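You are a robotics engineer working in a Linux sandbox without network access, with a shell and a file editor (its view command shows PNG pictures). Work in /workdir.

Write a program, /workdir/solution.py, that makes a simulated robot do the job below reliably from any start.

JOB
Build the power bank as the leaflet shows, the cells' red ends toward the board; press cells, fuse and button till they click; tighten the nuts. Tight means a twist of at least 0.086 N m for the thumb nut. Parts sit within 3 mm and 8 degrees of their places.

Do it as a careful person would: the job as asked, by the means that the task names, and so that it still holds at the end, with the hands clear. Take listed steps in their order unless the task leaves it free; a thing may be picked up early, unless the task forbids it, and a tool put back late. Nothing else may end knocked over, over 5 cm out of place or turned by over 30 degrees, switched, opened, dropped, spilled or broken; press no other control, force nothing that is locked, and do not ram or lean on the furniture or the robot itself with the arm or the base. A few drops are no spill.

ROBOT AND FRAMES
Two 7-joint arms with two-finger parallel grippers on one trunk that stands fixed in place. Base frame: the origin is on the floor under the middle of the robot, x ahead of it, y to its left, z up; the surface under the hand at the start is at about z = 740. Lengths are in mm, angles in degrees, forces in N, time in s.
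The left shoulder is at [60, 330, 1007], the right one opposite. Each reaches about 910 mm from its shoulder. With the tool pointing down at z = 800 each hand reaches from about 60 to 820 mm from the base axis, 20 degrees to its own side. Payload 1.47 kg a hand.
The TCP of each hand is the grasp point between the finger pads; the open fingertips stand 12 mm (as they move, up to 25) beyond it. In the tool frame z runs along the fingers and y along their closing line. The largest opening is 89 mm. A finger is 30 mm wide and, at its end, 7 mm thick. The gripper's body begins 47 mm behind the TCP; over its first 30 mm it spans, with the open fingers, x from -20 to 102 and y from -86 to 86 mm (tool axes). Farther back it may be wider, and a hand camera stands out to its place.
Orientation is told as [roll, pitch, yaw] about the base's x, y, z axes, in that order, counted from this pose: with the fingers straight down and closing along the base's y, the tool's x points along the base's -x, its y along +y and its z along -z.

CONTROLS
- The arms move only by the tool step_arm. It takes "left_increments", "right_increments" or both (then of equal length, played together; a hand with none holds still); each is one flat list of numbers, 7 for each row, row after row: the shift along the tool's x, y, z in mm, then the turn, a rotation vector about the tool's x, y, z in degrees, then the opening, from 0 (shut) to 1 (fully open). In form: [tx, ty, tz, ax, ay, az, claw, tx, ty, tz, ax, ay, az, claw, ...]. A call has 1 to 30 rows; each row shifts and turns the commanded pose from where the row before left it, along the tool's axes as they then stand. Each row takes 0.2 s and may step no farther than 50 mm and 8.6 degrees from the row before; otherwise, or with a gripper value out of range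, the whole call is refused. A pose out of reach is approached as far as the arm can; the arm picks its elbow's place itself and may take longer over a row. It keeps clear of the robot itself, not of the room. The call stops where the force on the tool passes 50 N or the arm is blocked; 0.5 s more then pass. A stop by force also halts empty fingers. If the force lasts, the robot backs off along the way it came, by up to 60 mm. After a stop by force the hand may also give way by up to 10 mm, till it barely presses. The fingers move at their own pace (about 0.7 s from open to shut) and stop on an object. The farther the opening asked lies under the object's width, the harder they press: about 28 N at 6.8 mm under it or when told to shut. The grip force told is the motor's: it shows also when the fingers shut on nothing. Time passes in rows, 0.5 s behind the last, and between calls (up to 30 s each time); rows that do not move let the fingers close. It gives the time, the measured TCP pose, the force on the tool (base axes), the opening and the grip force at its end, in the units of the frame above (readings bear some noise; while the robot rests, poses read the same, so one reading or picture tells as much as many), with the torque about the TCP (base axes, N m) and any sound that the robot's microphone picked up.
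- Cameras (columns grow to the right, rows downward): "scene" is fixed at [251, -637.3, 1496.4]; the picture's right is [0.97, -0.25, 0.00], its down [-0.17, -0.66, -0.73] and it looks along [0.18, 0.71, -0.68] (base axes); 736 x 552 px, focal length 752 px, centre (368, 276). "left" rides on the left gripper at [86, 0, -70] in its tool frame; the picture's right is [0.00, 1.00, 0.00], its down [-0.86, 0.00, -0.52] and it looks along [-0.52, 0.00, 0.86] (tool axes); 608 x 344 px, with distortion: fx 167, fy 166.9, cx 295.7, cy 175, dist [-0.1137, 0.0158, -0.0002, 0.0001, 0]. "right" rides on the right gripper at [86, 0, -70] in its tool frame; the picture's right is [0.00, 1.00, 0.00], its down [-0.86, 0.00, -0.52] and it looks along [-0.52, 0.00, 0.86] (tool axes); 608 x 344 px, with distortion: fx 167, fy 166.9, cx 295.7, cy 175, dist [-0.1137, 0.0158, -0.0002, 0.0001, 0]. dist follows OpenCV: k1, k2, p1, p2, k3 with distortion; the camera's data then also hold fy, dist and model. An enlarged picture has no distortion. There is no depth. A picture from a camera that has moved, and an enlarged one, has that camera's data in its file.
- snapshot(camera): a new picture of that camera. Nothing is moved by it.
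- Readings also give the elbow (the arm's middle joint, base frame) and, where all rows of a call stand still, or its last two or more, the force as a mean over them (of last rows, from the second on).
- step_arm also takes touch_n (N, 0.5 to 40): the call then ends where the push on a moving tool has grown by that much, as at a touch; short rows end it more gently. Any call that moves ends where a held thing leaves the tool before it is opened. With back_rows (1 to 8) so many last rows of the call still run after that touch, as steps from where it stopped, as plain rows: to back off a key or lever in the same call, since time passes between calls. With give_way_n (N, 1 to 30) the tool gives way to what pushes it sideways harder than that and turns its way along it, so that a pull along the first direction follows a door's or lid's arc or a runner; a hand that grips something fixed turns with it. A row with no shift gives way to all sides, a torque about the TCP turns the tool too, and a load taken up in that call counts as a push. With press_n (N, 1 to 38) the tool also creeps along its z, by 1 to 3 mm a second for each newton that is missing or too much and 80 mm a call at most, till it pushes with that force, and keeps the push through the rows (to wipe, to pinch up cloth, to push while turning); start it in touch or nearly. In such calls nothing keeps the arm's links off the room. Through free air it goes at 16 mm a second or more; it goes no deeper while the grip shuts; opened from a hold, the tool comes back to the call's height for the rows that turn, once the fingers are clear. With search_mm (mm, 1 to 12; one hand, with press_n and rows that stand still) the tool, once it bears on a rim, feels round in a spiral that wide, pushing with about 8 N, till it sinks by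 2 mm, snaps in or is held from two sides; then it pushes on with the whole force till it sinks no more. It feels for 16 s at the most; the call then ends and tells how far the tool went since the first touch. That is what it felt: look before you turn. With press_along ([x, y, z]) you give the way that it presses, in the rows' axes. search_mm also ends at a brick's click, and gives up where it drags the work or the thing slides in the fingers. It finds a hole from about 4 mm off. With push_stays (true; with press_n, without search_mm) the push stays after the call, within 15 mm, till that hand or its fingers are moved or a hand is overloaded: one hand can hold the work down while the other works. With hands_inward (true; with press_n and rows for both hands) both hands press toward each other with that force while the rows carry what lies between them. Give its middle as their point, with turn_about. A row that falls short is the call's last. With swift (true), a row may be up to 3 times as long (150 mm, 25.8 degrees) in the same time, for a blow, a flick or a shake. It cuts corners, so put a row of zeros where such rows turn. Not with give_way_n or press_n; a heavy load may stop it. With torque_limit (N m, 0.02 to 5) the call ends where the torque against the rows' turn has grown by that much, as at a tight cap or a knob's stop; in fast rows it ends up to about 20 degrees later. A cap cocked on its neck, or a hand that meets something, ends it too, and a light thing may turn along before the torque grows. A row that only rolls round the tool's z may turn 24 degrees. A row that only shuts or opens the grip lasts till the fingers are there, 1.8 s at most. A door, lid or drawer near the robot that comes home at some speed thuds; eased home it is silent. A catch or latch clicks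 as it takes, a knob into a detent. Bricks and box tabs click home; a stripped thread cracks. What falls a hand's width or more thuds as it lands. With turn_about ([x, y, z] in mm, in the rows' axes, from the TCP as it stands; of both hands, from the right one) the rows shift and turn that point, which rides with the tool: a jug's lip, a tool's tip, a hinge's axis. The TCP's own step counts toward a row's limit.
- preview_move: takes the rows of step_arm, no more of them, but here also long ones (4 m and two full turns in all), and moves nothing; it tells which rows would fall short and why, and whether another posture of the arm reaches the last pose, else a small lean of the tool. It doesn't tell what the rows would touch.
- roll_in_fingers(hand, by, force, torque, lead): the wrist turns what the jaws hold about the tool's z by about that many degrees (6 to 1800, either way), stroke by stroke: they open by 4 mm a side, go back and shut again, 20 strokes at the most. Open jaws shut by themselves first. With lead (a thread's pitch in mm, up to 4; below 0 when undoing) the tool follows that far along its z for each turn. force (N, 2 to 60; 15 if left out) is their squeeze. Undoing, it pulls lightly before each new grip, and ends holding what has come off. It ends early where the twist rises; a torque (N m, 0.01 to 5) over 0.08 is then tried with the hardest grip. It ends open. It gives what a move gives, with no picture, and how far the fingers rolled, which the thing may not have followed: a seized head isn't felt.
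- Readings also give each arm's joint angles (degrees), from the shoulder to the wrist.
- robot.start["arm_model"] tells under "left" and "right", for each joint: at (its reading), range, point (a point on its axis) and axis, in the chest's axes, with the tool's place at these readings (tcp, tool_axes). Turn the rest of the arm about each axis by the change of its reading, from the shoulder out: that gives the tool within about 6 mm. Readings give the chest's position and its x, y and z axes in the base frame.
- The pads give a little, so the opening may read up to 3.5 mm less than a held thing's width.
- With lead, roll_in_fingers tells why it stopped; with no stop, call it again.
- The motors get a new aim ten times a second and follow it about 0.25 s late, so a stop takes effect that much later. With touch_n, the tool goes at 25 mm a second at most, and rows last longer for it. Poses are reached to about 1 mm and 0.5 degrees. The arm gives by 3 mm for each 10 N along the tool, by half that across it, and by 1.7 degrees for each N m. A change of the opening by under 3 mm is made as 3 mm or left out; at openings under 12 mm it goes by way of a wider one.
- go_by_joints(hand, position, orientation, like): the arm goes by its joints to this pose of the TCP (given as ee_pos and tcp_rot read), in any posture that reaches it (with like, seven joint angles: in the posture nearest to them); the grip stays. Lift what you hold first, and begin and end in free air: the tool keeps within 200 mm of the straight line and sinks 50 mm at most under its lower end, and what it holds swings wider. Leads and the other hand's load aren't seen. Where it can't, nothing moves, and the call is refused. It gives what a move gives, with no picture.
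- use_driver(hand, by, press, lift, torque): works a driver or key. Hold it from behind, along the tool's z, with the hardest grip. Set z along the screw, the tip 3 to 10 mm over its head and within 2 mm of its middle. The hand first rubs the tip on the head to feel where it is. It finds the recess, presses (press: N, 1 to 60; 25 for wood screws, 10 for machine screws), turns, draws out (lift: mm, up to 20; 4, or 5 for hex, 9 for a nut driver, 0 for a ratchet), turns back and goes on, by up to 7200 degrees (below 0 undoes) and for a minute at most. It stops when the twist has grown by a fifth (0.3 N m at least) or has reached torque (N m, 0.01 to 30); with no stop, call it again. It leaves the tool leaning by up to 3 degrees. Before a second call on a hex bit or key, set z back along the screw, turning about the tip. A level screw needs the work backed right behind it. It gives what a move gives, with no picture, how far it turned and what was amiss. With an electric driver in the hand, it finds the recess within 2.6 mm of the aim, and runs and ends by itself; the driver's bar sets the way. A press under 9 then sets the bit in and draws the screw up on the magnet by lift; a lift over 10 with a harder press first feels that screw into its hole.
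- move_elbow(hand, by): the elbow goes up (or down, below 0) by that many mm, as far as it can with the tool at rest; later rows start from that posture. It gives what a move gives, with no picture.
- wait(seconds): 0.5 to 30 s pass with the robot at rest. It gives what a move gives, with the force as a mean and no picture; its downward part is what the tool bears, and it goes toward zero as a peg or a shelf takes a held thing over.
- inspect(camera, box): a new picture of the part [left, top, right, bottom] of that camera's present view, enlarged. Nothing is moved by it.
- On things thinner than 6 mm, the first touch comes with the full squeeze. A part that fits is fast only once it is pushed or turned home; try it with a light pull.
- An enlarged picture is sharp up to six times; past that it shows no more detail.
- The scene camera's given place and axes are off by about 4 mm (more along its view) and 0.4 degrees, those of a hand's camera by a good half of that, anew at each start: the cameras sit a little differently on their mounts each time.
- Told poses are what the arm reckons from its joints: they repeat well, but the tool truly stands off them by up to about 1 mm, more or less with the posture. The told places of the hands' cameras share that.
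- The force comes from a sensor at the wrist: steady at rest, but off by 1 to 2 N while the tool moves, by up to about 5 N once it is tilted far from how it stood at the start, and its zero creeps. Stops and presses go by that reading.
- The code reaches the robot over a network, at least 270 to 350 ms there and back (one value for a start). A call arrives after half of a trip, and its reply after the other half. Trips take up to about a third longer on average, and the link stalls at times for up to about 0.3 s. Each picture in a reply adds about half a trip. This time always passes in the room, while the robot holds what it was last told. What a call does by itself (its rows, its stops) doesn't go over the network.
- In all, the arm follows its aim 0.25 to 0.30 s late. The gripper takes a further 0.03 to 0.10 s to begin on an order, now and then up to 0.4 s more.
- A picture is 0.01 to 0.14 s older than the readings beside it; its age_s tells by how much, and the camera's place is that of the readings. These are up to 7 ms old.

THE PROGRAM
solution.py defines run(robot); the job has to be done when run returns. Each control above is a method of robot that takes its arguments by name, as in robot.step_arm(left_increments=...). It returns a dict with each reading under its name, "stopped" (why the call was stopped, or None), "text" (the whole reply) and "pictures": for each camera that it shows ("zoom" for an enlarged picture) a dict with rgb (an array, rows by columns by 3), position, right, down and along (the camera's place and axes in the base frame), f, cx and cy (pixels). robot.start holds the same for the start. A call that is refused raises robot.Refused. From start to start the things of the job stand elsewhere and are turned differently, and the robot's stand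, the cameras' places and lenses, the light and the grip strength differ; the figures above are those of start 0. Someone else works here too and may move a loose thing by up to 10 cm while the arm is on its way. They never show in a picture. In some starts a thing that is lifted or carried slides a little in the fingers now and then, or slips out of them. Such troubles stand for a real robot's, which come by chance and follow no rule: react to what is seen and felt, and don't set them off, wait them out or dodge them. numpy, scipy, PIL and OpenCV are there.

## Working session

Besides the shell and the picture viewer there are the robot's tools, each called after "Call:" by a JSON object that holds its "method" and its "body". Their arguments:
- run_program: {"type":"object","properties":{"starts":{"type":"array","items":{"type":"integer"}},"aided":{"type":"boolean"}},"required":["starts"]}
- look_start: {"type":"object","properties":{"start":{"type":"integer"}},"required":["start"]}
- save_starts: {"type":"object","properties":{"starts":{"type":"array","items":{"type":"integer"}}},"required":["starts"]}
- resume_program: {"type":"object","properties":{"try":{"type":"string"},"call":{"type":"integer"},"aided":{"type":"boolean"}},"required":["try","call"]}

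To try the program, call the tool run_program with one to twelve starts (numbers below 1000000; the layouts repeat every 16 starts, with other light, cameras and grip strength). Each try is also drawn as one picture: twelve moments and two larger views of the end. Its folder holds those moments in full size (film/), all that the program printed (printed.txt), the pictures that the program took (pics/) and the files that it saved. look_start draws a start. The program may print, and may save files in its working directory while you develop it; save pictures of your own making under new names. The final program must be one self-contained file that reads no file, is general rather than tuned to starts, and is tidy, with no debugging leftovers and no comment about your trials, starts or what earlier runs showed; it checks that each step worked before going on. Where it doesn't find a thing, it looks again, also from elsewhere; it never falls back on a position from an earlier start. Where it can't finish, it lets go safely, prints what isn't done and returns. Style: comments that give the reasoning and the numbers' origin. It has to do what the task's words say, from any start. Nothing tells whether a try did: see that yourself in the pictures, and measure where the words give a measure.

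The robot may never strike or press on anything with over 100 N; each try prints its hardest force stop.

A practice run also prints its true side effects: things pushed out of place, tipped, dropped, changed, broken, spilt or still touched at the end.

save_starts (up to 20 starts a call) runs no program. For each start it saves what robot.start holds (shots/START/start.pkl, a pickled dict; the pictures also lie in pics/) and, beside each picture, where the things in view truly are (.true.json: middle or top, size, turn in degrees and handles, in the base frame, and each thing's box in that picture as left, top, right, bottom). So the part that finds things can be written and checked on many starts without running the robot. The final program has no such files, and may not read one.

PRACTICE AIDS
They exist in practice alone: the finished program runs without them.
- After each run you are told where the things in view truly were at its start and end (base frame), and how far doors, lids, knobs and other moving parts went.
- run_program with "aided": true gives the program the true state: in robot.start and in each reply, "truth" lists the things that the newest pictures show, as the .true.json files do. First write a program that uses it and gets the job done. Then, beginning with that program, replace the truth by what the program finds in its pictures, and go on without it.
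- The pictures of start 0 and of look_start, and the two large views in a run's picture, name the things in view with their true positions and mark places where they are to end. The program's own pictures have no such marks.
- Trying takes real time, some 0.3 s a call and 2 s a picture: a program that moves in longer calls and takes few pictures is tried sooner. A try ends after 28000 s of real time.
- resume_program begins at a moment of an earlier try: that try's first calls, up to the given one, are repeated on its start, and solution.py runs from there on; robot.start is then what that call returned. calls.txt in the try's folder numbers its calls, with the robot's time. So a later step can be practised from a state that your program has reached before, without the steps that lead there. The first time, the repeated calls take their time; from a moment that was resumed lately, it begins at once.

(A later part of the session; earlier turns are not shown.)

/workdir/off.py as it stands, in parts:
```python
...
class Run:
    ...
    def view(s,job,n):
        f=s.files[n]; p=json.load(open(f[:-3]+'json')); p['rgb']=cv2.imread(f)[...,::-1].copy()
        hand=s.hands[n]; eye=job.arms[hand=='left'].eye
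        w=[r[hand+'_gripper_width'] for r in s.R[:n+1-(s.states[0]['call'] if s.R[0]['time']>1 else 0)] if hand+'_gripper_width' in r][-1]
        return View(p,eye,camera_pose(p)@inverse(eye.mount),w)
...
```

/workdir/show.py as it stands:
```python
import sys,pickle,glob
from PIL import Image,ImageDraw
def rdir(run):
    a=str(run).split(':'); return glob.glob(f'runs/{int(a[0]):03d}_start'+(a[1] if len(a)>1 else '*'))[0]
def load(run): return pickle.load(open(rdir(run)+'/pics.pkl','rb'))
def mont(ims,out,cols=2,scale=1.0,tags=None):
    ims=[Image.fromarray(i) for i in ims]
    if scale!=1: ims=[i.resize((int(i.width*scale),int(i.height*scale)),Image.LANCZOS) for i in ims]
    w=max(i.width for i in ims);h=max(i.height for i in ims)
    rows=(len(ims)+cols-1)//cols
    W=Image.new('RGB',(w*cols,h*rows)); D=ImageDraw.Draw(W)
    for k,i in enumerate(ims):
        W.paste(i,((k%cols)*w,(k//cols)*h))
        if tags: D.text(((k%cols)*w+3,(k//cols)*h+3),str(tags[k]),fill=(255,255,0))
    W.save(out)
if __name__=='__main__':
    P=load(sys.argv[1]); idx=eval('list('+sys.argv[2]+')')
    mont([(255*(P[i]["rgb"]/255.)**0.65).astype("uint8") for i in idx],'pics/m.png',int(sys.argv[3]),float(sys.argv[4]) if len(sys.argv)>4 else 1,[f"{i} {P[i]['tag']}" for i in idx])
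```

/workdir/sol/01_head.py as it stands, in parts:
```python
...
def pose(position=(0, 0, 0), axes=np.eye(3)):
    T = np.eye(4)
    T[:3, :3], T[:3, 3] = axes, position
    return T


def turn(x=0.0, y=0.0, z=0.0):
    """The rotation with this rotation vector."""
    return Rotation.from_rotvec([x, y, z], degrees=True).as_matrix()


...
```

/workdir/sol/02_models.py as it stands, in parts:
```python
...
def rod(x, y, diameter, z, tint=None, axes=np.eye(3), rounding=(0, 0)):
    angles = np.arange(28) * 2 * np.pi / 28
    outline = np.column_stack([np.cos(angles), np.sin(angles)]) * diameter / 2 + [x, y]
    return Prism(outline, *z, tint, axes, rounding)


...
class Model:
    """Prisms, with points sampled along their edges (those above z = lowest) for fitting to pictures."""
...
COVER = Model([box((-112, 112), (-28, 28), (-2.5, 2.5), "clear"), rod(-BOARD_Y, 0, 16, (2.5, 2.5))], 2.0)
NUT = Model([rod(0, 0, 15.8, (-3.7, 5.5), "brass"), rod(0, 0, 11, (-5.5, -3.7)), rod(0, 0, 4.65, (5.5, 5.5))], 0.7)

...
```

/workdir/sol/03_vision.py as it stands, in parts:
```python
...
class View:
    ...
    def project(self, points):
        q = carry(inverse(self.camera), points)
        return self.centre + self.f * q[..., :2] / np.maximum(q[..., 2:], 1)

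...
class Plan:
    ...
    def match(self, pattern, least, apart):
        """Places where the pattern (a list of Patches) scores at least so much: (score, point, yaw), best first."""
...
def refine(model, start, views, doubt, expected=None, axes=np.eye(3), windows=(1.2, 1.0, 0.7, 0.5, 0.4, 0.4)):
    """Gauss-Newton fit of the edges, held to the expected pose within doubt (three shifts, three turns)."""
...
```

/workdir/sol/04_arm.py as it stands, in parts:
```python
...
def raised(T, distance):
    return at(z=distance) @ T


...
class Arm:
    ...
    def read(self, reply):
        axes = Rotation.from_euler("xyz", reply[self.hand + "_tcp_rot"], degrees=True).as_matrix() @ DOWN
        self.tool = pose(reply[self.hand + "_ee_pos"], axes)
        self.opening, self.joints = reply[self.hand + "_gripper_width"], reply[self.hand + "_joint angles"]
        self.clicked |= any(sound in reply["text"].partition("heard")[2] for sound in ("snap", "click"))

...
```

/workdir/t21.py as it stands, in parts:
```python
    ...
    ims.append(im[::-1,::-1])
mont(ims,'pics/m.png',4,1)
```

```bash
cd /workdir; sed -n 291,563p sol/07_job.py; cat devpart.py; cat off.py; cat lg.sh
```

```text
            room = np.min([plan.read(self.bench.room, places + t * along) for t in (-1, 0, 1)], 0)
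            merit = np.minimum(room, 45) - np.hypot(places[:, 0] - 430, places[:, 1]) / 20
            options += [(merit[i], pose((*places[i, :2], flat[2, 3]), turn(z=yaw) @ flat[:3, :3])) for i in merit.argsort()[-12:]]
        for _, T in sorted(options, key=lambda o: -o[0]):
            tool = T @ inverse(arm.held.pose)
            if self.strain(arm, tool) < 0.7 and any(g.grip.use != "shift" and g.cost < 1.5 for g in self.grasps(step, T, self.arms)):
                break
        else:
            T, tool = flat, flat @ inverse(arm.held.pose)
        note("set down", six(T))  # dev
        self.go(arm, self.hover(arm, tool))
        arm.feel(backed(tool, -3), 7)
        arm.grip(max(arm.opening + 8, 12.5))
        arm.move(self.hover(arm, arm.aim), 20)
        self.hints = [T[:3, 3]]

    def hand_over(self, giver, step):
        """Turns a lying part upright: the hands meet at a right angle, each leaning by 45 degrees."""
        kind, taker, side = step.kind, self.other(giver), giver.side
        x = giver.case[0, 3]
        place = np.array([x + (75 if x < 480 else -75), 0, TABLE_Z + 120])  # beside the case, in case it should fall
        part = pose(place, frame((0, side, -1), (0, -side, -1)) @ giver.held.pose[:3, :3])
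        giver.travel(part @ inverse(giver.held.pose))
        part = giver.tool @ giver.held.pose
        options = [(taker.strain(part @ S @ hold) + (self.seat_strain(taker, step, hold)[0] if kind.taken.use == "seat" else 0),
                    S, hold) for S in kind.symmetries() for hold, _ in kind.taken.holds()
                   if kind.axis is None or abs((part @ S @ hold)[0, 1]) > 0.99]
        _, S, hold = min(options, key=lambda o: o[0])
        part, views = part @ S, []
        for stand_off in (at(-35, 0, -65), at(0, 0, -20)):
            goal = part @ hold @ stand_off
            taker.follow(between(taker.aim, goal, 20) + [goal]) if views else taker.travel(goal, max(kind.taken.width + 12, 14))
            views.append(taker.eye.look(part[:3, 3] + 25 * np.vstack([np.eye(3), -np.eye(3)]))
                         .behind([(fingers(giver.opening), giver.tool @ at(z=-1))]))
        axes = giver.tool[:3, :3]
        T, _ = search(kind.model, around(part, (3, 3, 3, 0, 0, 0), (0.75,) * 6, axes), views, 0.8)
        fit = refine(kind.model, T, views, (2, 2, 2, 0.7, 3, 0.7), part, axes)
        note("offered", six(inverse(part) @ fit.pose), fit.match, view=views[0], fits=[(kind.model, fit.pose)])  # dev
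        note("offered", view=views[1], fits=[(kind.model, fit.pose)])  # dev
        if fit.match < 0.25:
            raise Setback("it was not seen in the other hand")
        goal = fit.pose @ hold
        taker.move(backed(goal, 12))
        if taker.feel(goal, 6) > 2:
            raise Setback("the second hand met something")
        self.close(taker, kind, kind.taken, fit.pose)
        giver.grip(giver.opening + 12)
        giver.move(backed(giver.aim, 60))
        giver.park()
        return taker

    # ------------------------------------------------------------ seating a part

    def sight(self, arm, step, view):
        """The step's seat as this view shows it. The case has play in its jig, so it is measured each time."""
        seat = arm.case @ step.seat
        if step.kind is NUTS:  # the cover hides the case, but the studs stand out
            stud = pose((*seat[:2, 3], arm.case[2, 3]), arm.tool[:3, :3] @ DOWN)
            T, _ = search(STUD, around(stud, (3, 3, 0, 0, 0, 0), (0.3,) * 6), [view], 0.4)
            fit = refine(STUD, T, [view], (3, 3, 0.1, 0.1, 0.1, 0.1), stud, windows=(0.6, 0.4, 0.3))
            seat[:2, 3] = fit.pose[:2, 3]
            model = STUD  # dev
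        elif step.kind in (FUSES, CAPS):  # the board has play on its pegs
            board, view = arm.case @ BOARD_SEAT, view.behind(self.built(arm, BOARD))
            T, _ = search(BOARD, around(board, (2.5, 2.5, 0, 0, 0, 2), (0.5, 0.5, 1, 1, 1, 1)), [view], 0.6)
            fit = refine(BOARD, T, [view], (3, 3, 0.3, 0.1, 0.1, 2), board)
            seat = fit.pose @ inverse(BOARD_SEAT) @ step.seat
            model = BOARD  # dev
        else:
            fit = find_case(arm.case, view.behind(self.built(arm, CASE)))
            arm.case = fit.pose if fit.match > 0.3 else arm.case
            seat = arm.case @ step.seat
            model = CASE  # dev
        note("sight", six(fit.pose), fit.match, fit.spread[:3], view=view if model is STUD else view.behind(self.built(arm, model)), fits=[(model, fit.pose)])  # dev
        if fit.match < 0.3:
            raise Setback("its seat could not be made out")
        return seat

    def look_in(self, arm, step, S):
        """One view shows both the held part and its seat. Gives the tool's pose that brings them together."""
        kind, held = step.kind, arm.held
        seat = arm.case @ step.seat @ S
        goal = arm.above(seat @ inverse(held.pose), CARRY_Z + 12 * (kind is NUTS))
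        if kind is COVERS:  # it would hide the case
            goal = at(*(75 * seat[:2, 1])) @ goal
        self.go(arm, goal)
        points = np.vstack([square(seat[:3, 3], 105 if kind is COVERS else 12 if kind is NUTS else 30),
                            carry(arm.tool @ held.pose, kind.model.corners)])
        view = arm.eye.look(points)
        # Across the pads it lies where they are, and along them where it was gripped; it may have slid down.
        T, axes = view.tool @ held.pose, view.tool[:3, :3]
        slid, _ = search(kind.model, around(T, (0, 0.5, 6, 0, 0, 0), (0.5,) * 6, axes), [view], 0.6)
        fit = refine(kind.model, slid, [view], (0.6 if kind is COVERS else 0.2, 0.3, 2, 0.03, 0.1, 0.03), T, axes)
        note("in hand", six(held.pose), six(inverse(view.tool) @ fit.pose), fit.match, view=view, fits=[(kind.model, fit.pose)])  # dev
        if fit.match > 0.3:
            held.pose = inverse(view.tool) @ fit.pose
        return self.sight(arm, step, view.behind([(kind.model, view.tool @ held.pose)])) @ S @ inverse(held.pose)

    def put_in(self, arm, step):
        """Lowers the held part into its seat; where it catches, looks again and tries a little aside."""
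        kind, arm.clicked = step.kind, False
        S = self.seat_strain(arm, step, inverse(arm.held.pose))[1]
        for aside in ((0, 0), (0, 0), (0.7, 0), (-0.7, 0), (0, 0.7), (0, -0.7), (1.4, 0), (-1.4, 0)):
            home = self.look_in(arm, step, S) @ at(*aside)
            end = raised(home, max(-2.0, arm.case[2, 3] + step.lowest_tip + fingertip(arm.opening) - home[2, 3]))
            arm.follow(between(arm.aim, raised(home, arm.left(home) - 4), 20))
            arm.feel(end, kind.slack + 10)
            high = arm.tool[2, 3] - max(home[2, 3], end[2, 3])
            note("lowered", high, (inverse(home) @ arm.tool)[:3, 3])  # dev
            # The fuse and the cap would topple if they were let go before they have clicked.
            if high < (1.0 if step.lowest_tip else kind.slack) and (kind not in (FUSES, CAPS) or self.click(arm, step)):
                return home @ arm.held.pose
        raise Setback("it would not go into its seat")

    def click(self, arm, step):
        """Pushes harder and harder till the part clicks, then eases off. Tells whether it did."""
        way = arm.case[:3, :3] @ (-step.slant, 0, -1)
        for force in step.kind.forces:
            if not arm.clicked:
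                arm.press(force, way)
        arm.press(2, way)
        if arm.clicked:
            self.fast.add(step)
        return arm.clicked

    def push(self, arm, step, T):
        """Pushes a part that lies in its seat home with the shut fingertips."""
        top = tool_at(*T[:2, 3], carry(T, step.kind.model.corners)[:, 2].max() + fingertip(0), tool_yaw(arm.aim))
        arm.follow(between(arm.aim, raised(arm.aim, max(1.0, 35 - arm.left(top))), 14))
        arm.grip(0)
        arm.move(raised(top, arm.left(top) - 2))
        if arm.feel(raised(top, -2), 9) > step.kind.slack + 2 or not self.click(arm, step):
            raise Setback("it did not click")

    def tighten(self, arm, step):
        """A margin over the 0.086 N m asked. The thread is M4, 0.7 mm a turn."""
        arm.held = None
        for _ in range(6):
            reply = self.robot.roll_in_fingers(hand=arm.hand, by=1800, lead=0.7, torque=0.12)
            arm.read(reply)
            arm.aim, arm.asked = arm.tool, arm.opening
            if reply["stopped"]:
                if "torque asked" in reply["stopped"]:
                    return self.fast.add(step)
                break
        raise Setback("it did not come tight")

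    def check(self, arm, step):
        """Looks whether the part sits where it belongs."""
        kind, seat = step.kind, arm.case @ step.seat
        arm.asked = OPEN if kind is COVERS else arm.asked
        arm.rise()
        arm.travel(arm.above(tool_at(*seat[:3, 3], tool_yaw(arm.aim)), CARRY_Z + 15), OPEN)
        view = arm.eye.look(square(seat[:3, 3], 105 if kind is COVERS else 35))
        if kind not in (COVERS, NUTS):
            seat = self.sight(arm, step, view.behind([(kind.model, seat)]))
        view = view.behind(self.built(arm))
        T, _ = search(kind.model, around(seat, (2, 2, 0, 0, 0, 2), (0.5, 0.5, 1, 1, 1, 1)), [view], 0.6)
        fit = refine(kind.model, T, [view], (2, 2, 0.3, 0.5, 0.5, 2), seat)
        note("check", six(inverse(seat) @ fit.pose), fit.match, colour_share(kind, fit.pose, [view]), view=view, fits=[(kind.model, fit.pose)])  # dev
        if fit.match < 0.25 or span(fit.pose[:3, 3], seat[:3, 3]) > 2.5:
            raise Setback("it does not sit right")

    # ------------------------------------------------------------ going through the leaflet

    def seat_under(self, arm, kind, T):
        """The open step, if any, in whose seat a part at T lies: it may have been left there or fallen into it."""
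        for step in STEPS:
            if step.kind.model is kind.model and step not in self.done:
                highest = kind.slack if kind.forces or kind is NUTS else 2
                for off in (inverse(arm.case @ step.seat @ S) @ T for S in kind.symmetries()):
                    if (span(off[:3, 3], (0, 0)) < 3 and -3 < off[2, 3] < highest
                            and np.linalg.norm(rotation_vector(off[:3, :3])) < 7 + 180 / 24 * (kind.axis is not None)):
                        return step
        return None

    def finish_in_place(self, arm, step, T):
        """Makes a part fast that was found in its seat."""
        if step not in self.fast and (step.kind.forces or step.kind is NUTS):
            tool = min((tool_at(*T[:3, 3], bearing(arm.case[:3, 0]) + yaw) for yaw in (-90, 90)), key=arm.strain)
            arm.travel(arm.above(tool), 25)
            arm.clicked = False
            if step.kind is NUTS:
                arm.feel(raised(tool, fingertip(25) - 2.5), 5)
                self.tighten(arm, step)
            else:
                self.push(arm, step, T)

    def advance(self, step):
        """One round of work: the step's part is fitted, or else laid where a better grip on it can be had."""
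        kind = step.kind
        arm, T, views = self.locate(step)
        self.hints = [T[:3, 3]]
        own = self.seat_under(arm, kind, T)
        if own:
            note("found in seat", STEPS.index(own))  # dev
            self.finish_in_place(arm, own, T)
            return self.done.append(own)
        grasp = self.aim_at(step, arm, T, views)
        self.take(kind, grasp)
        arm, use = grasp.arm, grasp.grip.use
        if use == "turn":
            arm, use = self.hand_over(arm, step), kind.taken.use
        if use == "shift":
            return self.set_down(arm, step)
        T = self.put_in(arm, step)
        self.hints = [T[:3, 3]]
        if kind is NUTS:
            self.tighten(arm, step)
        else:
            arm.grip(max(arm.opening + (10 if kind is COVERS else 5.5), 12.5))
        if kind is CELLS:  # the fingers are too thick to reach down beside it
            self.push(arm, step, T)
        self.check(arm, step)
        self.done.append(step)

    def let_go(self, step):
        """After a setback: hands apart and up, and what they still hold laid down."""
        for arm in self.arms:
            if arm.held and arm.opening < 1:
                arm.held = None
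            if arm.aim[2, 2] > -0.8 and not arm.held:
                arm.move(backed(arm.aim, 50))
            arm.rise()
        for arm in self.arms:
            if arm.held:
                self.set_down(arm, step)

    def do(self, step):
        self.hints, self.failed, setback = [], [], False
        for _ in range(10):
            try:
                if setback:
                    self.let_go(step)
                    setback = False
                self.advance(step)
                if step in self.done:
                    return
            except Setback as trouble:
                print(f"{step.kind.name}: {trouble}")
                note("SETBACK", trouble); dev_setback()  # dev
                setback = True
                if isinstance(trouble, Dropped):
                    self.hints = [trouble.place]
        raise Stuck(f"the {step.kind.name} could not be fitted")

    def open_steps(self):
        return [step for step in STEPS if step not in self.done]

    def build(self):
        self.find_kit()
        while self.open_steps():
            checkpoint(self)  # dev
            self.do(self.open_steps()[0])

    def withdraw(self):
        for step in self.open_steps()[:1]:
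            self.let_go(step)
        for arm in sorted(self.arms, key=lambda a: a.aim[2, 3]):
            arm.park()


def run(robot):
    robot = Recorder(robot)  # dev
    job = Job(robot)
    restore(job)  # dev
    for work in (job.build, job.withdraw):
        try:
            work()
        except (Stuck, Setback, robot.Refused) as trouble:
            print(f"Stopped: {trouble}.")
    missing = ", ".join(step.kind.name for step in job.open_steps())
    print(f"Not done: {missing}." if missing else "The power bank is built.")


# ================================================================ DEV ONLY
import pickle as _pk, os as _os, time as _time, types as _ty
_D = _ty.SimpleNamespace(log=None, n=0, k=0, t=0, calls=[], cpu=_time.process_time())
np.set_printoptions(precision=2, suppress=True, linewidth=200)
def six(T): return np.concatenate([T[:3, 3], rotation_vector(T[:3, :3])])
def _say(*a):
    if _D.log is None: _D.log = open('log.txt', 'w')
    print(*[round(float(x), 2) if isinstance(x, (float, np.floating)) else x for x in a], file=_D.log, flush=True)
def note(*a, view=None, fits=(), relief=None):
    tag = ''
    if relief is not None and relief[1].cost > 1.5:
        R, g = relief; _D.k += 1; tag = f'[d{_D.k:03d}]'
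        a_ = (255 * (sample(R.plan.views[0].rgb, R.plan.pixels[0]) / 255.) ** .65).astype(np.uint8)
        b_ = cv2.applyColorMap(np.clip((R.heights - R.plan.z) * 6, 0, 255).astype(np.uint8), cv2.COLORMAP_VIRIDIS)[..., ::-1].copy()
        for p in carry(g.tool, finger_soles(g.grip.width, g.opening, 0)):
            r, c = np.round(p[:2] - R.plan.low).astype(int)
            if 0 <= r < len(b_) and 0 <= c < len(b_):
                if R.heights[r, c] > max(p[2], R.plan.z + 1): b_[r, c] = (255, 0, 0)
                elif p[2] < R.plan.z + 25 and p[2] < g.tool[2, 3] - 18: b_[r, c] = (255, 255, 255)
        im = cv2.resize(np.hstack([a_[::-1, ::-1], b_[::-1, ::-1]]), (608, 304), interpolation=cv2.INTER_NEAREST)
        cv2.putText(im, f'{_D.k} {a[0]} #{_D.n}', (3, 14), 0, .5, (255, 255, 0)); cv2.imwrite(f'd{_D.k:03d}.jpg', im[..., ::-1])
    if view is not None:
        _D.k += 1; tag = f'[d{_D.k:03d}]'
        im = (255 * (view.rgb / 255.) ** .65).astype(np.uint8)
        for m, T in fits:
            o = Outline(m, T, view)
            if len(o.points):
                g, w = o.weighed_gaps(0.4)
                for uv, ww in zip(np.round(o.uv).astype(int), w):
                    if 0 <= uv[1] < im.shape[0] and 0 <= uv[0] < im.shape[1]: im[uv[1], uv[0]] = (0, 255, 0) if ww > .4 else (255, 0, 255)
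        cv2.putText(im, f'{_D.k} {a[0]} #{_D.n}', (3, 14), 0, .5, (255, 255, 0))
        cv2.imwrite(f'd{_D.k:03d}.jpg', im[..., ::-1], [cv2.IMWRITE_JPEG_QUALITY, 93, cv2.IMWRITE_JPEG_SAMPLING_FACTOR, cv2.IMWRITE_JPEG_SAMPLING_FACTOR_444])
    _say('  @', *a, tag)
class Recorder:
    def __init__(s, robot):
        s._r, s.start, s.Refused = robot, robot.start, robot.Refused
        global RESUME
        if robot.start['time'] > 1:
            RESUME = min(RESUMES, key=lambda r: np.abs(np.array(r[3]) - [robot.start['right_ee_pos'], robot.start['left_ee_pos']]).sum() + abs(r[2] - robot.start['time']) / 10)
            _prepare(); _D.t = robot.start['time']
        _D.n = RESUME[1] if RESUME else 0
        s._f = open('replies.pkl', 'wb'); s._dump(robot.start)
    def _dump(s, r):
        r = dict(r); r['pictures'] = {k: {a: (b if a != 'rgb' else b.shape) for a, b in p.items()} for k, p in r.get('pictures', {}).items()}
        _pk.dump(r, s._f); s._f.flush()
    def __getattr__(s, name):
        def call(**kw):
            r = getattr(s._r, name)(**kw); _D.n += 1; s._dump(r); _D.t = r.get('time', _D.t)
            if name == 'inspect': _say(f'#{_D.n} look {kw["camera"]}'); return r
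            h = kw.get('hand') or ('left' if 'left_increments' in kw else 'right')
            extra = [l for l in r['text'].split('\n') if not l.startswith(('left_', 'right_', 'time', 'chest', 'stops so'))]
            extra = ' | '.join(extra).replace("the force on the tool changed by as much as was asked; the commanded pose now lies on the row's line, as far along as the tool got", 'TOUCH')
            opts = {k: v for k, v in kw.items() if not k.endswith('increments') and k != 'hand'}
            j = r[h + '_joint angles']
            _say(f'#{_D.n} t{_D.t} {h[0]} {name if name != "step_arm" else len(kw[h + "_increments"]) // 7}', opts or '', r[h + '_ee_pos'], r[h + '_tcp_rot'], 'F', r[h + '_force'], 'w', r[h + '_gripper_width'], f'J3 {j[2]:.0f} J7 {j[6]:.0f}', extra[:400])
            return r
        return call
def checkpoint(job):
    _say(f'==== step {len(job.done)} {STEPS[len(job.done)].kind.name} call {_D.n} t{_D.t} cpu {_time.process_time() - _D.cpu:.0f}')
    st = dict(done=len(job.done), surveys=job.surveys, leaflet_x=job.leaflet_x, call=_D.n, leads=job.bench.leads, arms=[
        dict(aim=a.aim, asked=a.asked, case=a.case, table_z=a.table_z, parked=a.parked, mount=a.eye.mount, correction=a.eye.correction,
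             table_colour=a.eye.table_colour, lens=a.eye.lens if not job.done else None) for a in job.arms],
        views=[(cv2.imencode('.png', v.rgb.astype(np.uint8))[1], v.f, v.centre, v.told, v.tool, v.eye.arm.hand) for v in job.bench.views] if getattr(_D, 'bench', None) is not job.bench else None)
    if not hasattr(_D, 'bench'):
        for d, a in zip(st['arms'], job.arms): d['lens'] = a.eye.lens
    _D.bench = job.bench
    with open('state.pkl', 'ab') as f: _pk.dump(st, f)
    if len(job.done) == STOP_AT: raise Stuck('dev stop')
_states = []
def _prepare():
    with open(RESUME[0] + '/state.pkl', 'rb') as _f:
        while not _states or _states[-1]['call'] < RESUME[1]: _states.append(_pk.load(_f))
    def _init(s, arm):
        i = int(arm.hand == 'left'); d = _states[-1]['arms'][i]
        s.arm, s.lens, s.mount, s.correction, s.table_colour = arm, _states[0]['arms'][i]['lens'], d['mount'], d['correction'], d['table_colour']
    Eye.__init__ = _init
def restore(job):
    if not RESUME: return
    st = _states[-1]
    for a, d in zip(job.arms, st['arms']):
        for k in ('aim', 'asked', 'case', 'table_z', 'parked'): setattr(a, k, d[k])
    job.done, job.surveys, job.leaflet_x = STEPS[:st['done']], st['surveys'], st['leaflet_x']
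    views = []
    for png, f, c, told, tool, hand in [s['views'] for s in _states if s['views']][-1]:
        p = dict(rgb=cv2.imdecode(png, 1), f=f, cx=c[0] + .5, cy=c[1] + .5, position=told[:3, 3], right=told[:3, 0], down=told[:3, 1], along=told[:3, 2])
        views.append(View(p, job.arms[hand == 'left'].eye, tool, OPEN))
    job.bench = Bench(views); job.bench.leads = st['leads']; job.find_kit = lambda: None
def dev_setback():
    _D.sb = getattr(_D, 'sb', 0) + 1
    if _D.sb > MAX_SB: raise Stuck('dev: too many setbacks')
"""Offline access to a recorded dev run with the present sol/ code."""
import os; os.environ['OPENBLAS_NUM_THREADS']='1'
import glob,pickle,json,re,sys,time,types
exec(compile(''.join(open(f).read() for f in sorted(glob.glob('/workdir/sol/0*.py'))),'sol','exec'))
from show import rdir,mont
np.set_printoptions(precision=2,suppress=True,linewidth=200)
cv2.setNumThreads(1)
VERBOSE=[False]
def six(T): return np.concatenate([T[:3,3],rotation_vector(T[:3,:3])])
def note(*a,**k):
    if VERBOSE[0]: print('  @',*a)
def _all(path):
    f=open(path,'rb'); out=[]
    while True:
        try: out.append(pickle.load(f))
        except EOFError: return out
class Run:
    def __init__(s,run):
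        s.d=rdir(run); s.R=_all(s.d+'/replies.pkl'); s.states=_all(s.d+'/state.pkl')
        s.log=open(s.d+'/log.txt').read().split('\n')
        s.looks=[(int(m[1]),m[2]) for m in (re.match(r'#(\d+) look (\w+)',l) for l in s.log) if m]
        s.files=dict(zip([n for n,_ in s.looks],sorted(glob.glob(s.d+'/pics/*_zoom.png'),key=lambda f:int(os.path.basename(f).split('_')[0]))[-len(s.looks):]))
        s.hands=dict(s.looks)
        start=dict(s.R[0]); start['pictures']={h:s.states[0]['arms'][i]['lens'] for i,h in enumerate(('right','left'))}
        s.robot=types.SimpleNamespace(start=start)
    def job(s,call):
        st=[x for x in s.states if x['call']<=call][-1] if call>=s.states[0]['call'] else s.states[0]
        job=Job(s.robot)
        for a,d in zip(job.arms,st['arms']):
            for k in ('aim','asked','case','table_z','parked'): setattr(a,k,d[k])
            a.eye.mount,a.eye.correction,a.eye.table_colour=d['mount'],d['correction'],d['table_colour']
        job.done=STEPS[:st['done']]; job.leaflet_x=st['leaflet_x']; job.surveys=st['surveys']
        views=[]
        for png,f,c,told,tool,hand in [x['views'] for x in s.states if x['views'] and x['call']<=st['call']][-1]:
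            p=dict(rgb=cv2.imdecode(png,1),f=f,cx=c[0]+.5,cy=c[1]+.5,position=told[:3,3],right=told[:3,0],down=told[:3,1],along=told[:3,2])
            views.append(View(p,job.arms[hand=='left'].eye,tool,OPEN))
        job.bench=Bench(views)
        return job
    def view(s,job,n):
        f=s.files[n]; p=json.load(open(f[:-3]+'json')); p['rgb']=cv2.imread(f)[...,::-1].copy()
        hand=s.hands[n]; eye=job.arms[hand=='left'].eye
        w=[r[hand+'_gripper_width'] for r in s.R[:n+1-(s.states[0]['call'] if s.R[0]['time']>1 else 0)] if hand+'_gripper_width' in r][-1]
        return View(p,eye,camera_pose(p)@inverse(eye.mount),w)
def draw(view,fits=(),text=''):
    im=(255*(view.rgb/255.)**.65).astype(np.uint8)
    for m,T in fits:
        o=Outline(m,T,view)
        if len(o.points):
            g,w=o.weighed_gaps(0.4)
            for uv,ww in zip(np.round(o.uv).astype(int),w):
                if 0<=uv[1]<im.shape[0] and 0<=uv[0]<im.shape[1]: im[uv[1],uv[0]]=(0,255,0) if ww>.4 else (255,0,255)
    cv2.putText(im,text,(3,14),0,.5,(255,255,0))
    return im
#!/bin/bash
# lg.sh run[:start] from_step to_step
d=$(python3 -c "from show import rdir; print(rdir('$1'))")
awk -v a="${2:--1}" -v b="${3:-99}" 'BEGIN{s=-1} /^==== step/{s=$3} s>=a && s<=b' $d/log.txt | grep -v "look left\|look right" | sed -E "s/ \| (left|right) joints allow[^|]*//; s/(left|right) joints allow[^|]*//; s/\{'touch_n': 3\}/T3/; s/, / /g" | cut -c1-${W:-230}
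```

```bash
cd /workdir; for s in 32 33 36 37 39; do echo "== $s"; W=215 ./lg.sh 29:$s 10 10 | grep -A9 "in hand" | head -14; done
```

```text
== 32
  @ in hand [  8.98  -0.    25.88 127.25 127.25   0.07] [  9.26   0.2   25.23 127.22 127.22   0.11] 0.87 [d116]
  @ sight [408.02 -17.72 754.86  -0.04  -0.15 -89.92] 0.71 [0.09 0.02 0.13] [d117]
#352 t720.9 r 1  [415.2 -19.3 832.1] [0.4 0.3 -180.0] F [-0.1 0.3 -0.2] w 18.7 J3 22 J7 47 
#353 t725.0 r 20 T3 [416.1 -18.5 800.0] [0.4 0.3 -180.0] F [0.1 -0.1 0.8] w 18.7 J3 21 J7 49 | stopped in row 17 (right hand): TOUCH
  @ lowered 5.92 [ 0.36  0.13 -5.91] 
#354 t726.3 r 2 {'press_n': 6 'press_along': [-0.2476397071660004 -0.005091263169364342 0.9688388175915217]} [415.9 -18.3 799.7] [0.3 0.6 180.0] F [0.4 -1.5 4.9] w 18.7 J3 21 J7 49 
#355 t727.6 r 2 {'press_n': 14 'press_along': [-0.25270918007300397 -0.0033934548858565875 0.9675363325316663]} [416.7 -19.2 797.4] [0.4 0.9 179.8] F [1.0 -3.7 9.9] w 18.7 J3 20 J7 50 
#356 t728.9 r 2 {'press_n': 22 'press_along': [-0.25776440957041186 -0.004226115488072838 0.9661985557351852]} [416.5 -19.3 795.7] [0.3 1.3 179.6] F [-0.2 -6.9 19.5] w 18.7 J3 20 J7 50 
#357 t730.1 r 2 {'press_n': 30 'press_along': [-0.2644931842568633 -0.001683579076002285 0.9643860850516351]} [417.3 -18.9 790.0] [0.1 1.6 179.5] F [4.0 -7.6 20.4] w 19.2 J3 20 J7 51 | heard: snap
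#358 t731.4 r 2 {'press_n': 2 'press_along': [-0.26953278460413216 0.002108523059714873 0.9629889055187026]} [416.1 -18.8 790.7] [0.3 0.7 179.8] F [3.2 -1.5 3.3] w 19.2 J3 20 J7 50 
== 33
  @ in hand [  9.01  -0.    26.14 127.21 127.21   0.15] [  9.    -0.18  26.55 127.2  127.2    0.16] 0.85 [d087]
  @ sight [ 556.57 -169.93  754.14    0.01   -0.11  -89.73] 0.72 [0.09 0.02 0.13] [d088]
#301 t614.2 r 1  [564.5 -171.3 834.6] [-0.1 0.0 -180.0] F [-0.8 -0.1 -0.7] w 18.9 J3 8 J7 20 
#302 t618.3 r 20 T3 [564.9 -170.9 801.2] [0.0 0.5 -179.4] F [-0.1 0.1 0.5] w 18.9 J3 8 J7 20 | stopped in row 16 (right hand): TOUCH
  @ lowered 6.53 [ 0.38 -0.07 -6.53] 
#303 t619.5 r 2 {'press_n': 6 'press_along': [-0.2513635909432306 -0.0017293572781359413 0.9678911893749153]} [565.5 -171.2 799.3] [0.0 0.9 -179.5] F [1.4 -0.6 3.1] w 18.9 J3 8 J7 21 
#304 t620.8 r 2 {'press_n': 14 'press_along': [-0.2581172137230904 -0.0013054009748009663 0.9661127262934605]} [565.3 -171.1 798.3] [0.0 1.3 -179.5] F [0.4 -1.2 9.9] w 18.9 J3 8 J7 21 
#305 t622.0 r 2 {'press_n': 22 'press_along': [-0.2648556080080944 -0.0013054009748009665 0.9642871993514261]} [565.9 -170.9 796.3] [0.0 1.8 -179.6] F [-0.5 -3.0 18.0] w 18.9 J3 7 J7 21 
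#306 t623.3 r 2 {'press_n': 30 'press_along': [-0.2732623170320543 -0.0008814406949882331 0.9619391504407301]} [565.1 -170.6 789.1] [-0.1 2.1 -179.6] F [2.2 -1.8 17.9] w 19.2 J3 7 J7 21 
#307 t624.5 r 2 {'press_n': 37 'press_along': [-0.27829524981955894 0.000794940117933268 0.9604952482944087]} [565.3 -170.0 786.5] [-0.3 2.6 -179.9] F [-0.9 -3.7 30.4] w 20.0 J3 7 J7 22 
== 36
  @ in hand [   9.2    -0.     26.12 -127.23 -127.23    0.11] [   8.95   -0.3    25.22 -127.25 -127.25    0.08] 0.81 [d145]
  @ sight [ 409.28 -120.34  755.47    0.1    -0.05  -90.02] 0.66 [0.08 0.02 0.13] [d146]
#439 t886.0 l 1  [416.4 -120.6 832.4] [-0.2 0.0 180.0] F [-0.1 -0.1 -0.2] w 18.8 J3 23 J7 61 
#440 t890.2 l 20 T3 [417.7 -122.3 799.7] [-0.2 0.0 179.9] F [0.4 -0.2 1.1] w 18.8 J3 21 J7 62 | stopped in row 17 (left hand): TOUCH
  @ lowered 4.98 [ 0.31  0.68 -4.98] 
#441 t891.5 l 2 {'press_n': 6 'press_along': [-0.2426216720937673 0.0024813144970818528 0.970117811045056]} [417.4 -122.2 799.5] [0.0 0.3 179.9] F [1.1 -0.3 3.9] w 18.8 J3 21 J7 62 
#442 t892.8 l 2 {'press_n': 14 'press_along': [-0.24769786247150002 -0.000905043729993367 0.9688369056868946]} [417.6 -122.7 798.6] [0.1 0.5 -180.0] F [0.3 2.0 10.6] w 18.8 J3 21 J7 62 
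#443 t894.0 l 2 {'press_n': 22 'press_along': [-0.25107627626919193 -0.003017914018094904 0.9679626003559412]} [417.2 -123.1 797.0] [0.2 0.9 -179.9] F [0.3 3.7 18.1] w 18.8 J3 21 J7 63 
#444 t895.3 l 2 {'press_n': 30 'press_along': [-0.25782509520640867 -0.005124567779617299 0.9661780162500788]} [417.3 -122.8 793.2] [0.4 1.1 -180.0] F [0.2 7.5 23.1] w 19.1 J3 21 J7 63 | heard: snap
#445 t896.6 l 2 {'press_n': 2 'press_along': [-0.2611988447002445 -0.00806736404482351 0.9652513046676942]} [416.3 -122.6 793.1] [0.1 0.4 179.9] F [1.8 0.2 6.2] w 19.1 J3 21 J7 62 
== 37
  @ in hand [  8.77  -0.    25.9  127.27 127.27   0.03] [  8.69   0.43  25.35 127.26 127.27   0.03] 0.93 [d093]
  @ sight [409.7  -17.3  754.85   0.26  -0.21 -89.95] 0.74 [0.09 0.02 0.14] [d094]
#312 t647.7 l 1  [418.0 -17.6 834.2] [-0.3 0.3 -179.7] F [-0.6 -0.2 -0.1] w 18.7 J3 23 J7 52 
#313 t651.8 l 20 T3 [418.4 -18.2 801.3] [-0.2 0.6 -179.7] F [-0.8 -0.7 0.9] w 18.7 J3 21 J7 54 | stopped in row 16 (left hand): TOUCH
  @ lowered 7.07 [ 0.53  0.36 -7.06] 
#314 t653.1 l 2 {'press_n': 6 'press_along': [-0.24883623863651622 0.0013659541297204487 0.9685446094572029]} [418.4 -18.5 800.6] [-0.2 0.6 179.9] F [1.0 -0.7 4.3] w 18.7 J3 21 J7 53 
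#315 t654.4 l 2 {'press_n': 14 'press_along': [-0.24884448829753525 0.003032281498081092 0.9685387064598469]} [418.2 -19.0 798.9] [-0.1 0.9 179.9] F [0.1 0.8 11.4] w 18.7 J3 21 J7 54 
#316 t655.7 l 2 {'press_n': 22 'press_along': [-0.25391233536030366 0.0013395615704205309 0.9672263083295117]} [418.1 -20.2 797.4] [0.1 1.3 179.9] F [-0.8 1.3 19.6] w 19.2 J3 21 J7 54 
#317 t657.0 l 2 {'press_n': 30 'press_along': [-0.26065861235871474 -0.002033561516029931 0.9654288955841591]} [418.2 -20.3 793.3] [0.7 1.3 180.0] F [0.2 2.5 23.6] w 19.2 J3 21 J7 54 | heard: snap
#318 t658.5 l 2 {'press_n': 2 'press_along': [-0.2606576407000566 -0.01255977138854775 0.965349598065596]} [417.0 -19.8 793.6] [0.2 0.7 179.8] F [2.7 -2.7 3.9] w 19.2 J3 21 J7 54 
== 39
  @ in hand [  8.86  -0.    25.81 127.18 127.18   0.23] [  8.75  -0.08  23.81 127.19 127.19   0.21] 0.83 [d116]
  @ sight [559.16 -69.48 755.53  -0.03  -0.11 -91.13] 0.73 [0.09 0.02 0.13] [d117]
#387 t786.8 l 1  [567.0 -70.8 833.9] [0.3 0.1 179.0] F [0.4 -0.4 0.9] w 18.7 J3 14 J7 43 
#388 t790.9 l 20 T3 [568.0 -71.3 800.4] [0.0 0.5 179.0] F [0.2 -0.2 1.7] w 18.7 J3 14 J7 44 | stopped in row 16 (left hand): TOUCH
  @ lowered 7.07 [ 0.66  0.69 -7.07] 
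#389 t792.2 l 2 {'press_n': 6 'press_along': [-0.25091659616032297 0.005308545985863448 0.9679941534476811]} [567.5 -71.0 800.3] [0.1 0.7 179.0] F [1.7 -0.5 3.8] w 18.7 J3 14 J7 44 
#390 t793.5 l 2 {'press_n': 14 'press_along': [-0.25429399765221355 0.0036206092067083227 0.967120185884406]} [567.8 -71.5 798.0] [0.1 1.0 179.1] F [0.8 0.3 9.0] w 18.7 J3 13 J7 44 
#391 t794.8 l 2 {'press_n': 22 'press_along': [-0.25936317188116936 0.00319977705600196 0.9657745629786438]} [567.4 -71.8 796.8] [0.3 1.6 179.1] F [0.7 2.0 16.9] w 19.1 J3 13 J7 45 
#392 t796.2 l 2 {'press_n': 30 'press_along': [-0.2694622596774362 -0.00015692666747391983 0.963010937623042]} [567.3 -71.9 793.3] [0.4 1.8 179.0] F [-1.4 4.4 23.7] w 19.1 J3 13 J7 45 
#393 t797.5 l 2 {'press_n': 37 'press_along': [-0.27281321882346066 -0.0014079214106821128 0.9620659880645106]} [567.2 -72.1 792.8] [0.8 2.3 178.9] F [-3.5 8.2 34.8] w 19.1 J3 13 J7 45 
```

```bash
cd /workdir; cp -r sol sol_029; python3 - <<'E'
import re
def sub(f,a,b,n=1):
    s=open(f).read(); assert s.count(a)>=1,(f,a); open(f,'w').write(s.replace(a,b,n))
sub('sol/02_models.py','NUT = Model([rod(0, 0, 15.8, (-3.7, 5.5), "brass"), rod(0, 0, 11, (-5.5, -3.7)), rod(0, 0, 4.65, (5.5, 5.5))], 0.7)',
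 'NUT = Model([rod(0, 0, 15.8, (-3.7, 5.5), "brass"), rod(0, 0, 10, (-5.5, -3.7)), rod(0, 0, 4.65, (5.5, 5.5))], 0.7)')
E
cat > t23.py <<'E'
from off import *
# nut flip statistic
def flipped(T): return T@pose(axes=turn(x=180))
def ring(T,views):
    """how much of the collar's outline is found on the upper face"""
    out=[]
    F=flipped(T) if T[2,2]>0 else T
    col=Model([rod(0,0,10,(-5.5,-3.7))],0.7)
    for v in views:
        best=0
        for dz in (0,0.9,1.8):
            G=raised(F,dz)
            f=refine(col,G,[v],(0.5,0.5,0.3,0.1,0.1,0.1)); best=max(best,f.match)
        out.append(best)
    return out
ims=[]
for run in ('29:32','29:36','29:37'):
    r=Run(run)
    for i,l in enumerate(r.log):
        m=re.match(r'  @ spot thumb nut \[(.*)\] ([\d.]+)',l)
        if m and r.log[i-1].startswith('#'):
            looks=[int(x[1]) for x in (re.match(r'#(\d+) look',k) for k in r.log[:i]) if x][-2:]
            job=r.job(looks[0]); views=[r.view(job,n) for n in looks]
            v=np.array(m[1].split(),float); T=pose(v[:3],turn(*v[3:]))
            a=refine(NUT,T,views,(2,2,2,.1,.1,.1)); b=refine(NUT,flipped(T),views,(2,2,2,.1,.1,.1))
            print(run,looks,v[:3],m[2],'up %.2f flip %.2f'%(a.match,b.match),np.round(ring(a.pose,views),2))
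            for vv in views:
                uv=vv.project(T[:3,3]).astype(int); im=(255*(vv.rgb/255.)**.65).astype(np.uint8)
                c=cv2.getRectSubPix(im,(70,70),tuple(map(float,uv))); c=cv2.resize(c,(140,140),interpolation=cv2.INTER_CUBIC); cv2.putText(c,f'{run[3:]}#{looks[0]}',(2,12),0,.4,(255,255,0)); ims.append(c)
while len(ims)%10: ims.append(np.zeros_like(ims[0]))
cv2.imwrite('pics/m.png',np.vstack([np.hstack(ims[i:i+10]) for i in range(0,len(ims),10)])[...,::-1])
E
python3 t23.py
```

```text
29:32 [429, 431] [ 263.73 -137.95  744.76] 0.63 up 0.61 flip 0.38 [0.11 0.05]
29:32 [445, 447] [ 319.16 -107.62  745.31] 0.47 up 0.53 flip 0.35 [0.04 0.04]
29:32 [451, 453] [ 319.84 -108.06  745.12] 0.47 up 0.47 flip 0.30 [0.06 0.03]
29:32 [470, 472] [261.24 -60.6  744.77] 0.82 up 0.83 flip 0.52 [0.04 0.03]
29:32 [492, 494] [218.28 -19.23 745.31] 0.67 up 0.68 flip 0.41 [0.03 0.03]
29:32 [513, 515] [ 505.37 -230.23  747.53] 0.14 up 0.15 flip 0.20 [0.49 0.25]
29:32 [528, 530] [ 617.08 -231.09  747.65] 0.27 up 0.27 flip 0.19 [0.35 0.3 ]
29:32 [533, 535] [290.88 -87.55 743.27] 0.69 up 0.67 flip 0.51 [0.2  0.44]
29:32 [549, 551] [385.03 160.13 762.53] 0.6 up 0.22 flip 0.21 [0.2  0.27]
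29:32 [554, 556] [387.5  160.26 785.61] 0.77 up 0.77 flip 0.60 [0.3  0.58]
29:32 [575, 577] [387.57 159.25 785.95] 0.74 up 0.74 flip 0.74 [0.5  0.58]
29:32 [588, 590] [386.76 159.7  785.7 ] 0.75 up 0.75 flip 0.76 [0.51 0.6 ]
29:36 [516, 518] [ 614.85 -130.89  745.7 ] 0.61 up 0.61 flip 0.43 [0.12 0.05]
29:36 [537, 539] [ 311.59 -158.37  745.82] 0.8 up 0.80 flip 0.51 [0.04 0.05]
29:36 [556, 558] [ 314.9  -225.24  745.67] 0.8 up 0.80 flip 0.52 [0.05 0.03]
29:36 [575, 577] [ 539.22 -168.9   745.79] 0.72 up 0.73 flip 0.46 [0.04 0.01]
29:37 [381, 383] [318.8 -78.2 745.7] 0.83 up 0.83 flip 0.53 [0.02 0.14]
29:37 [396, 398] [381.65 -37.67 747.8 ] 0.8 up 0.27 flip 0.19 [0.5  0.35]
29:37 [401, 403] [383.64 -41.53 766.9 ] 0.83 up 0.16 flip 0.25 [0.52 0.24]
29:37 [412, 414] [382.88 -41.47 760.83] 0.8 up 0.20 flip 0.19 [0.43 0.29]
29:37 [421, 423] [383.91 -40.5  760.9 ] 0.85 up 0.18 flip 0.15 [0.49 0.13]
29:37 [434, 436] [390.91 -41.5  745.  ] 0.0 up 0.24 flip 0.22 [0.26 0.21]
29:37 [449, 451] [473.04   0.78 745.78] 0.88 up 0.88 flip 0.57 [0.04 0.1 ]
29:37 [498, 500] [500.85 -70.46 745.78] 0.91 up 0.93 flip 0.57 [0.03 0.1 ]
```

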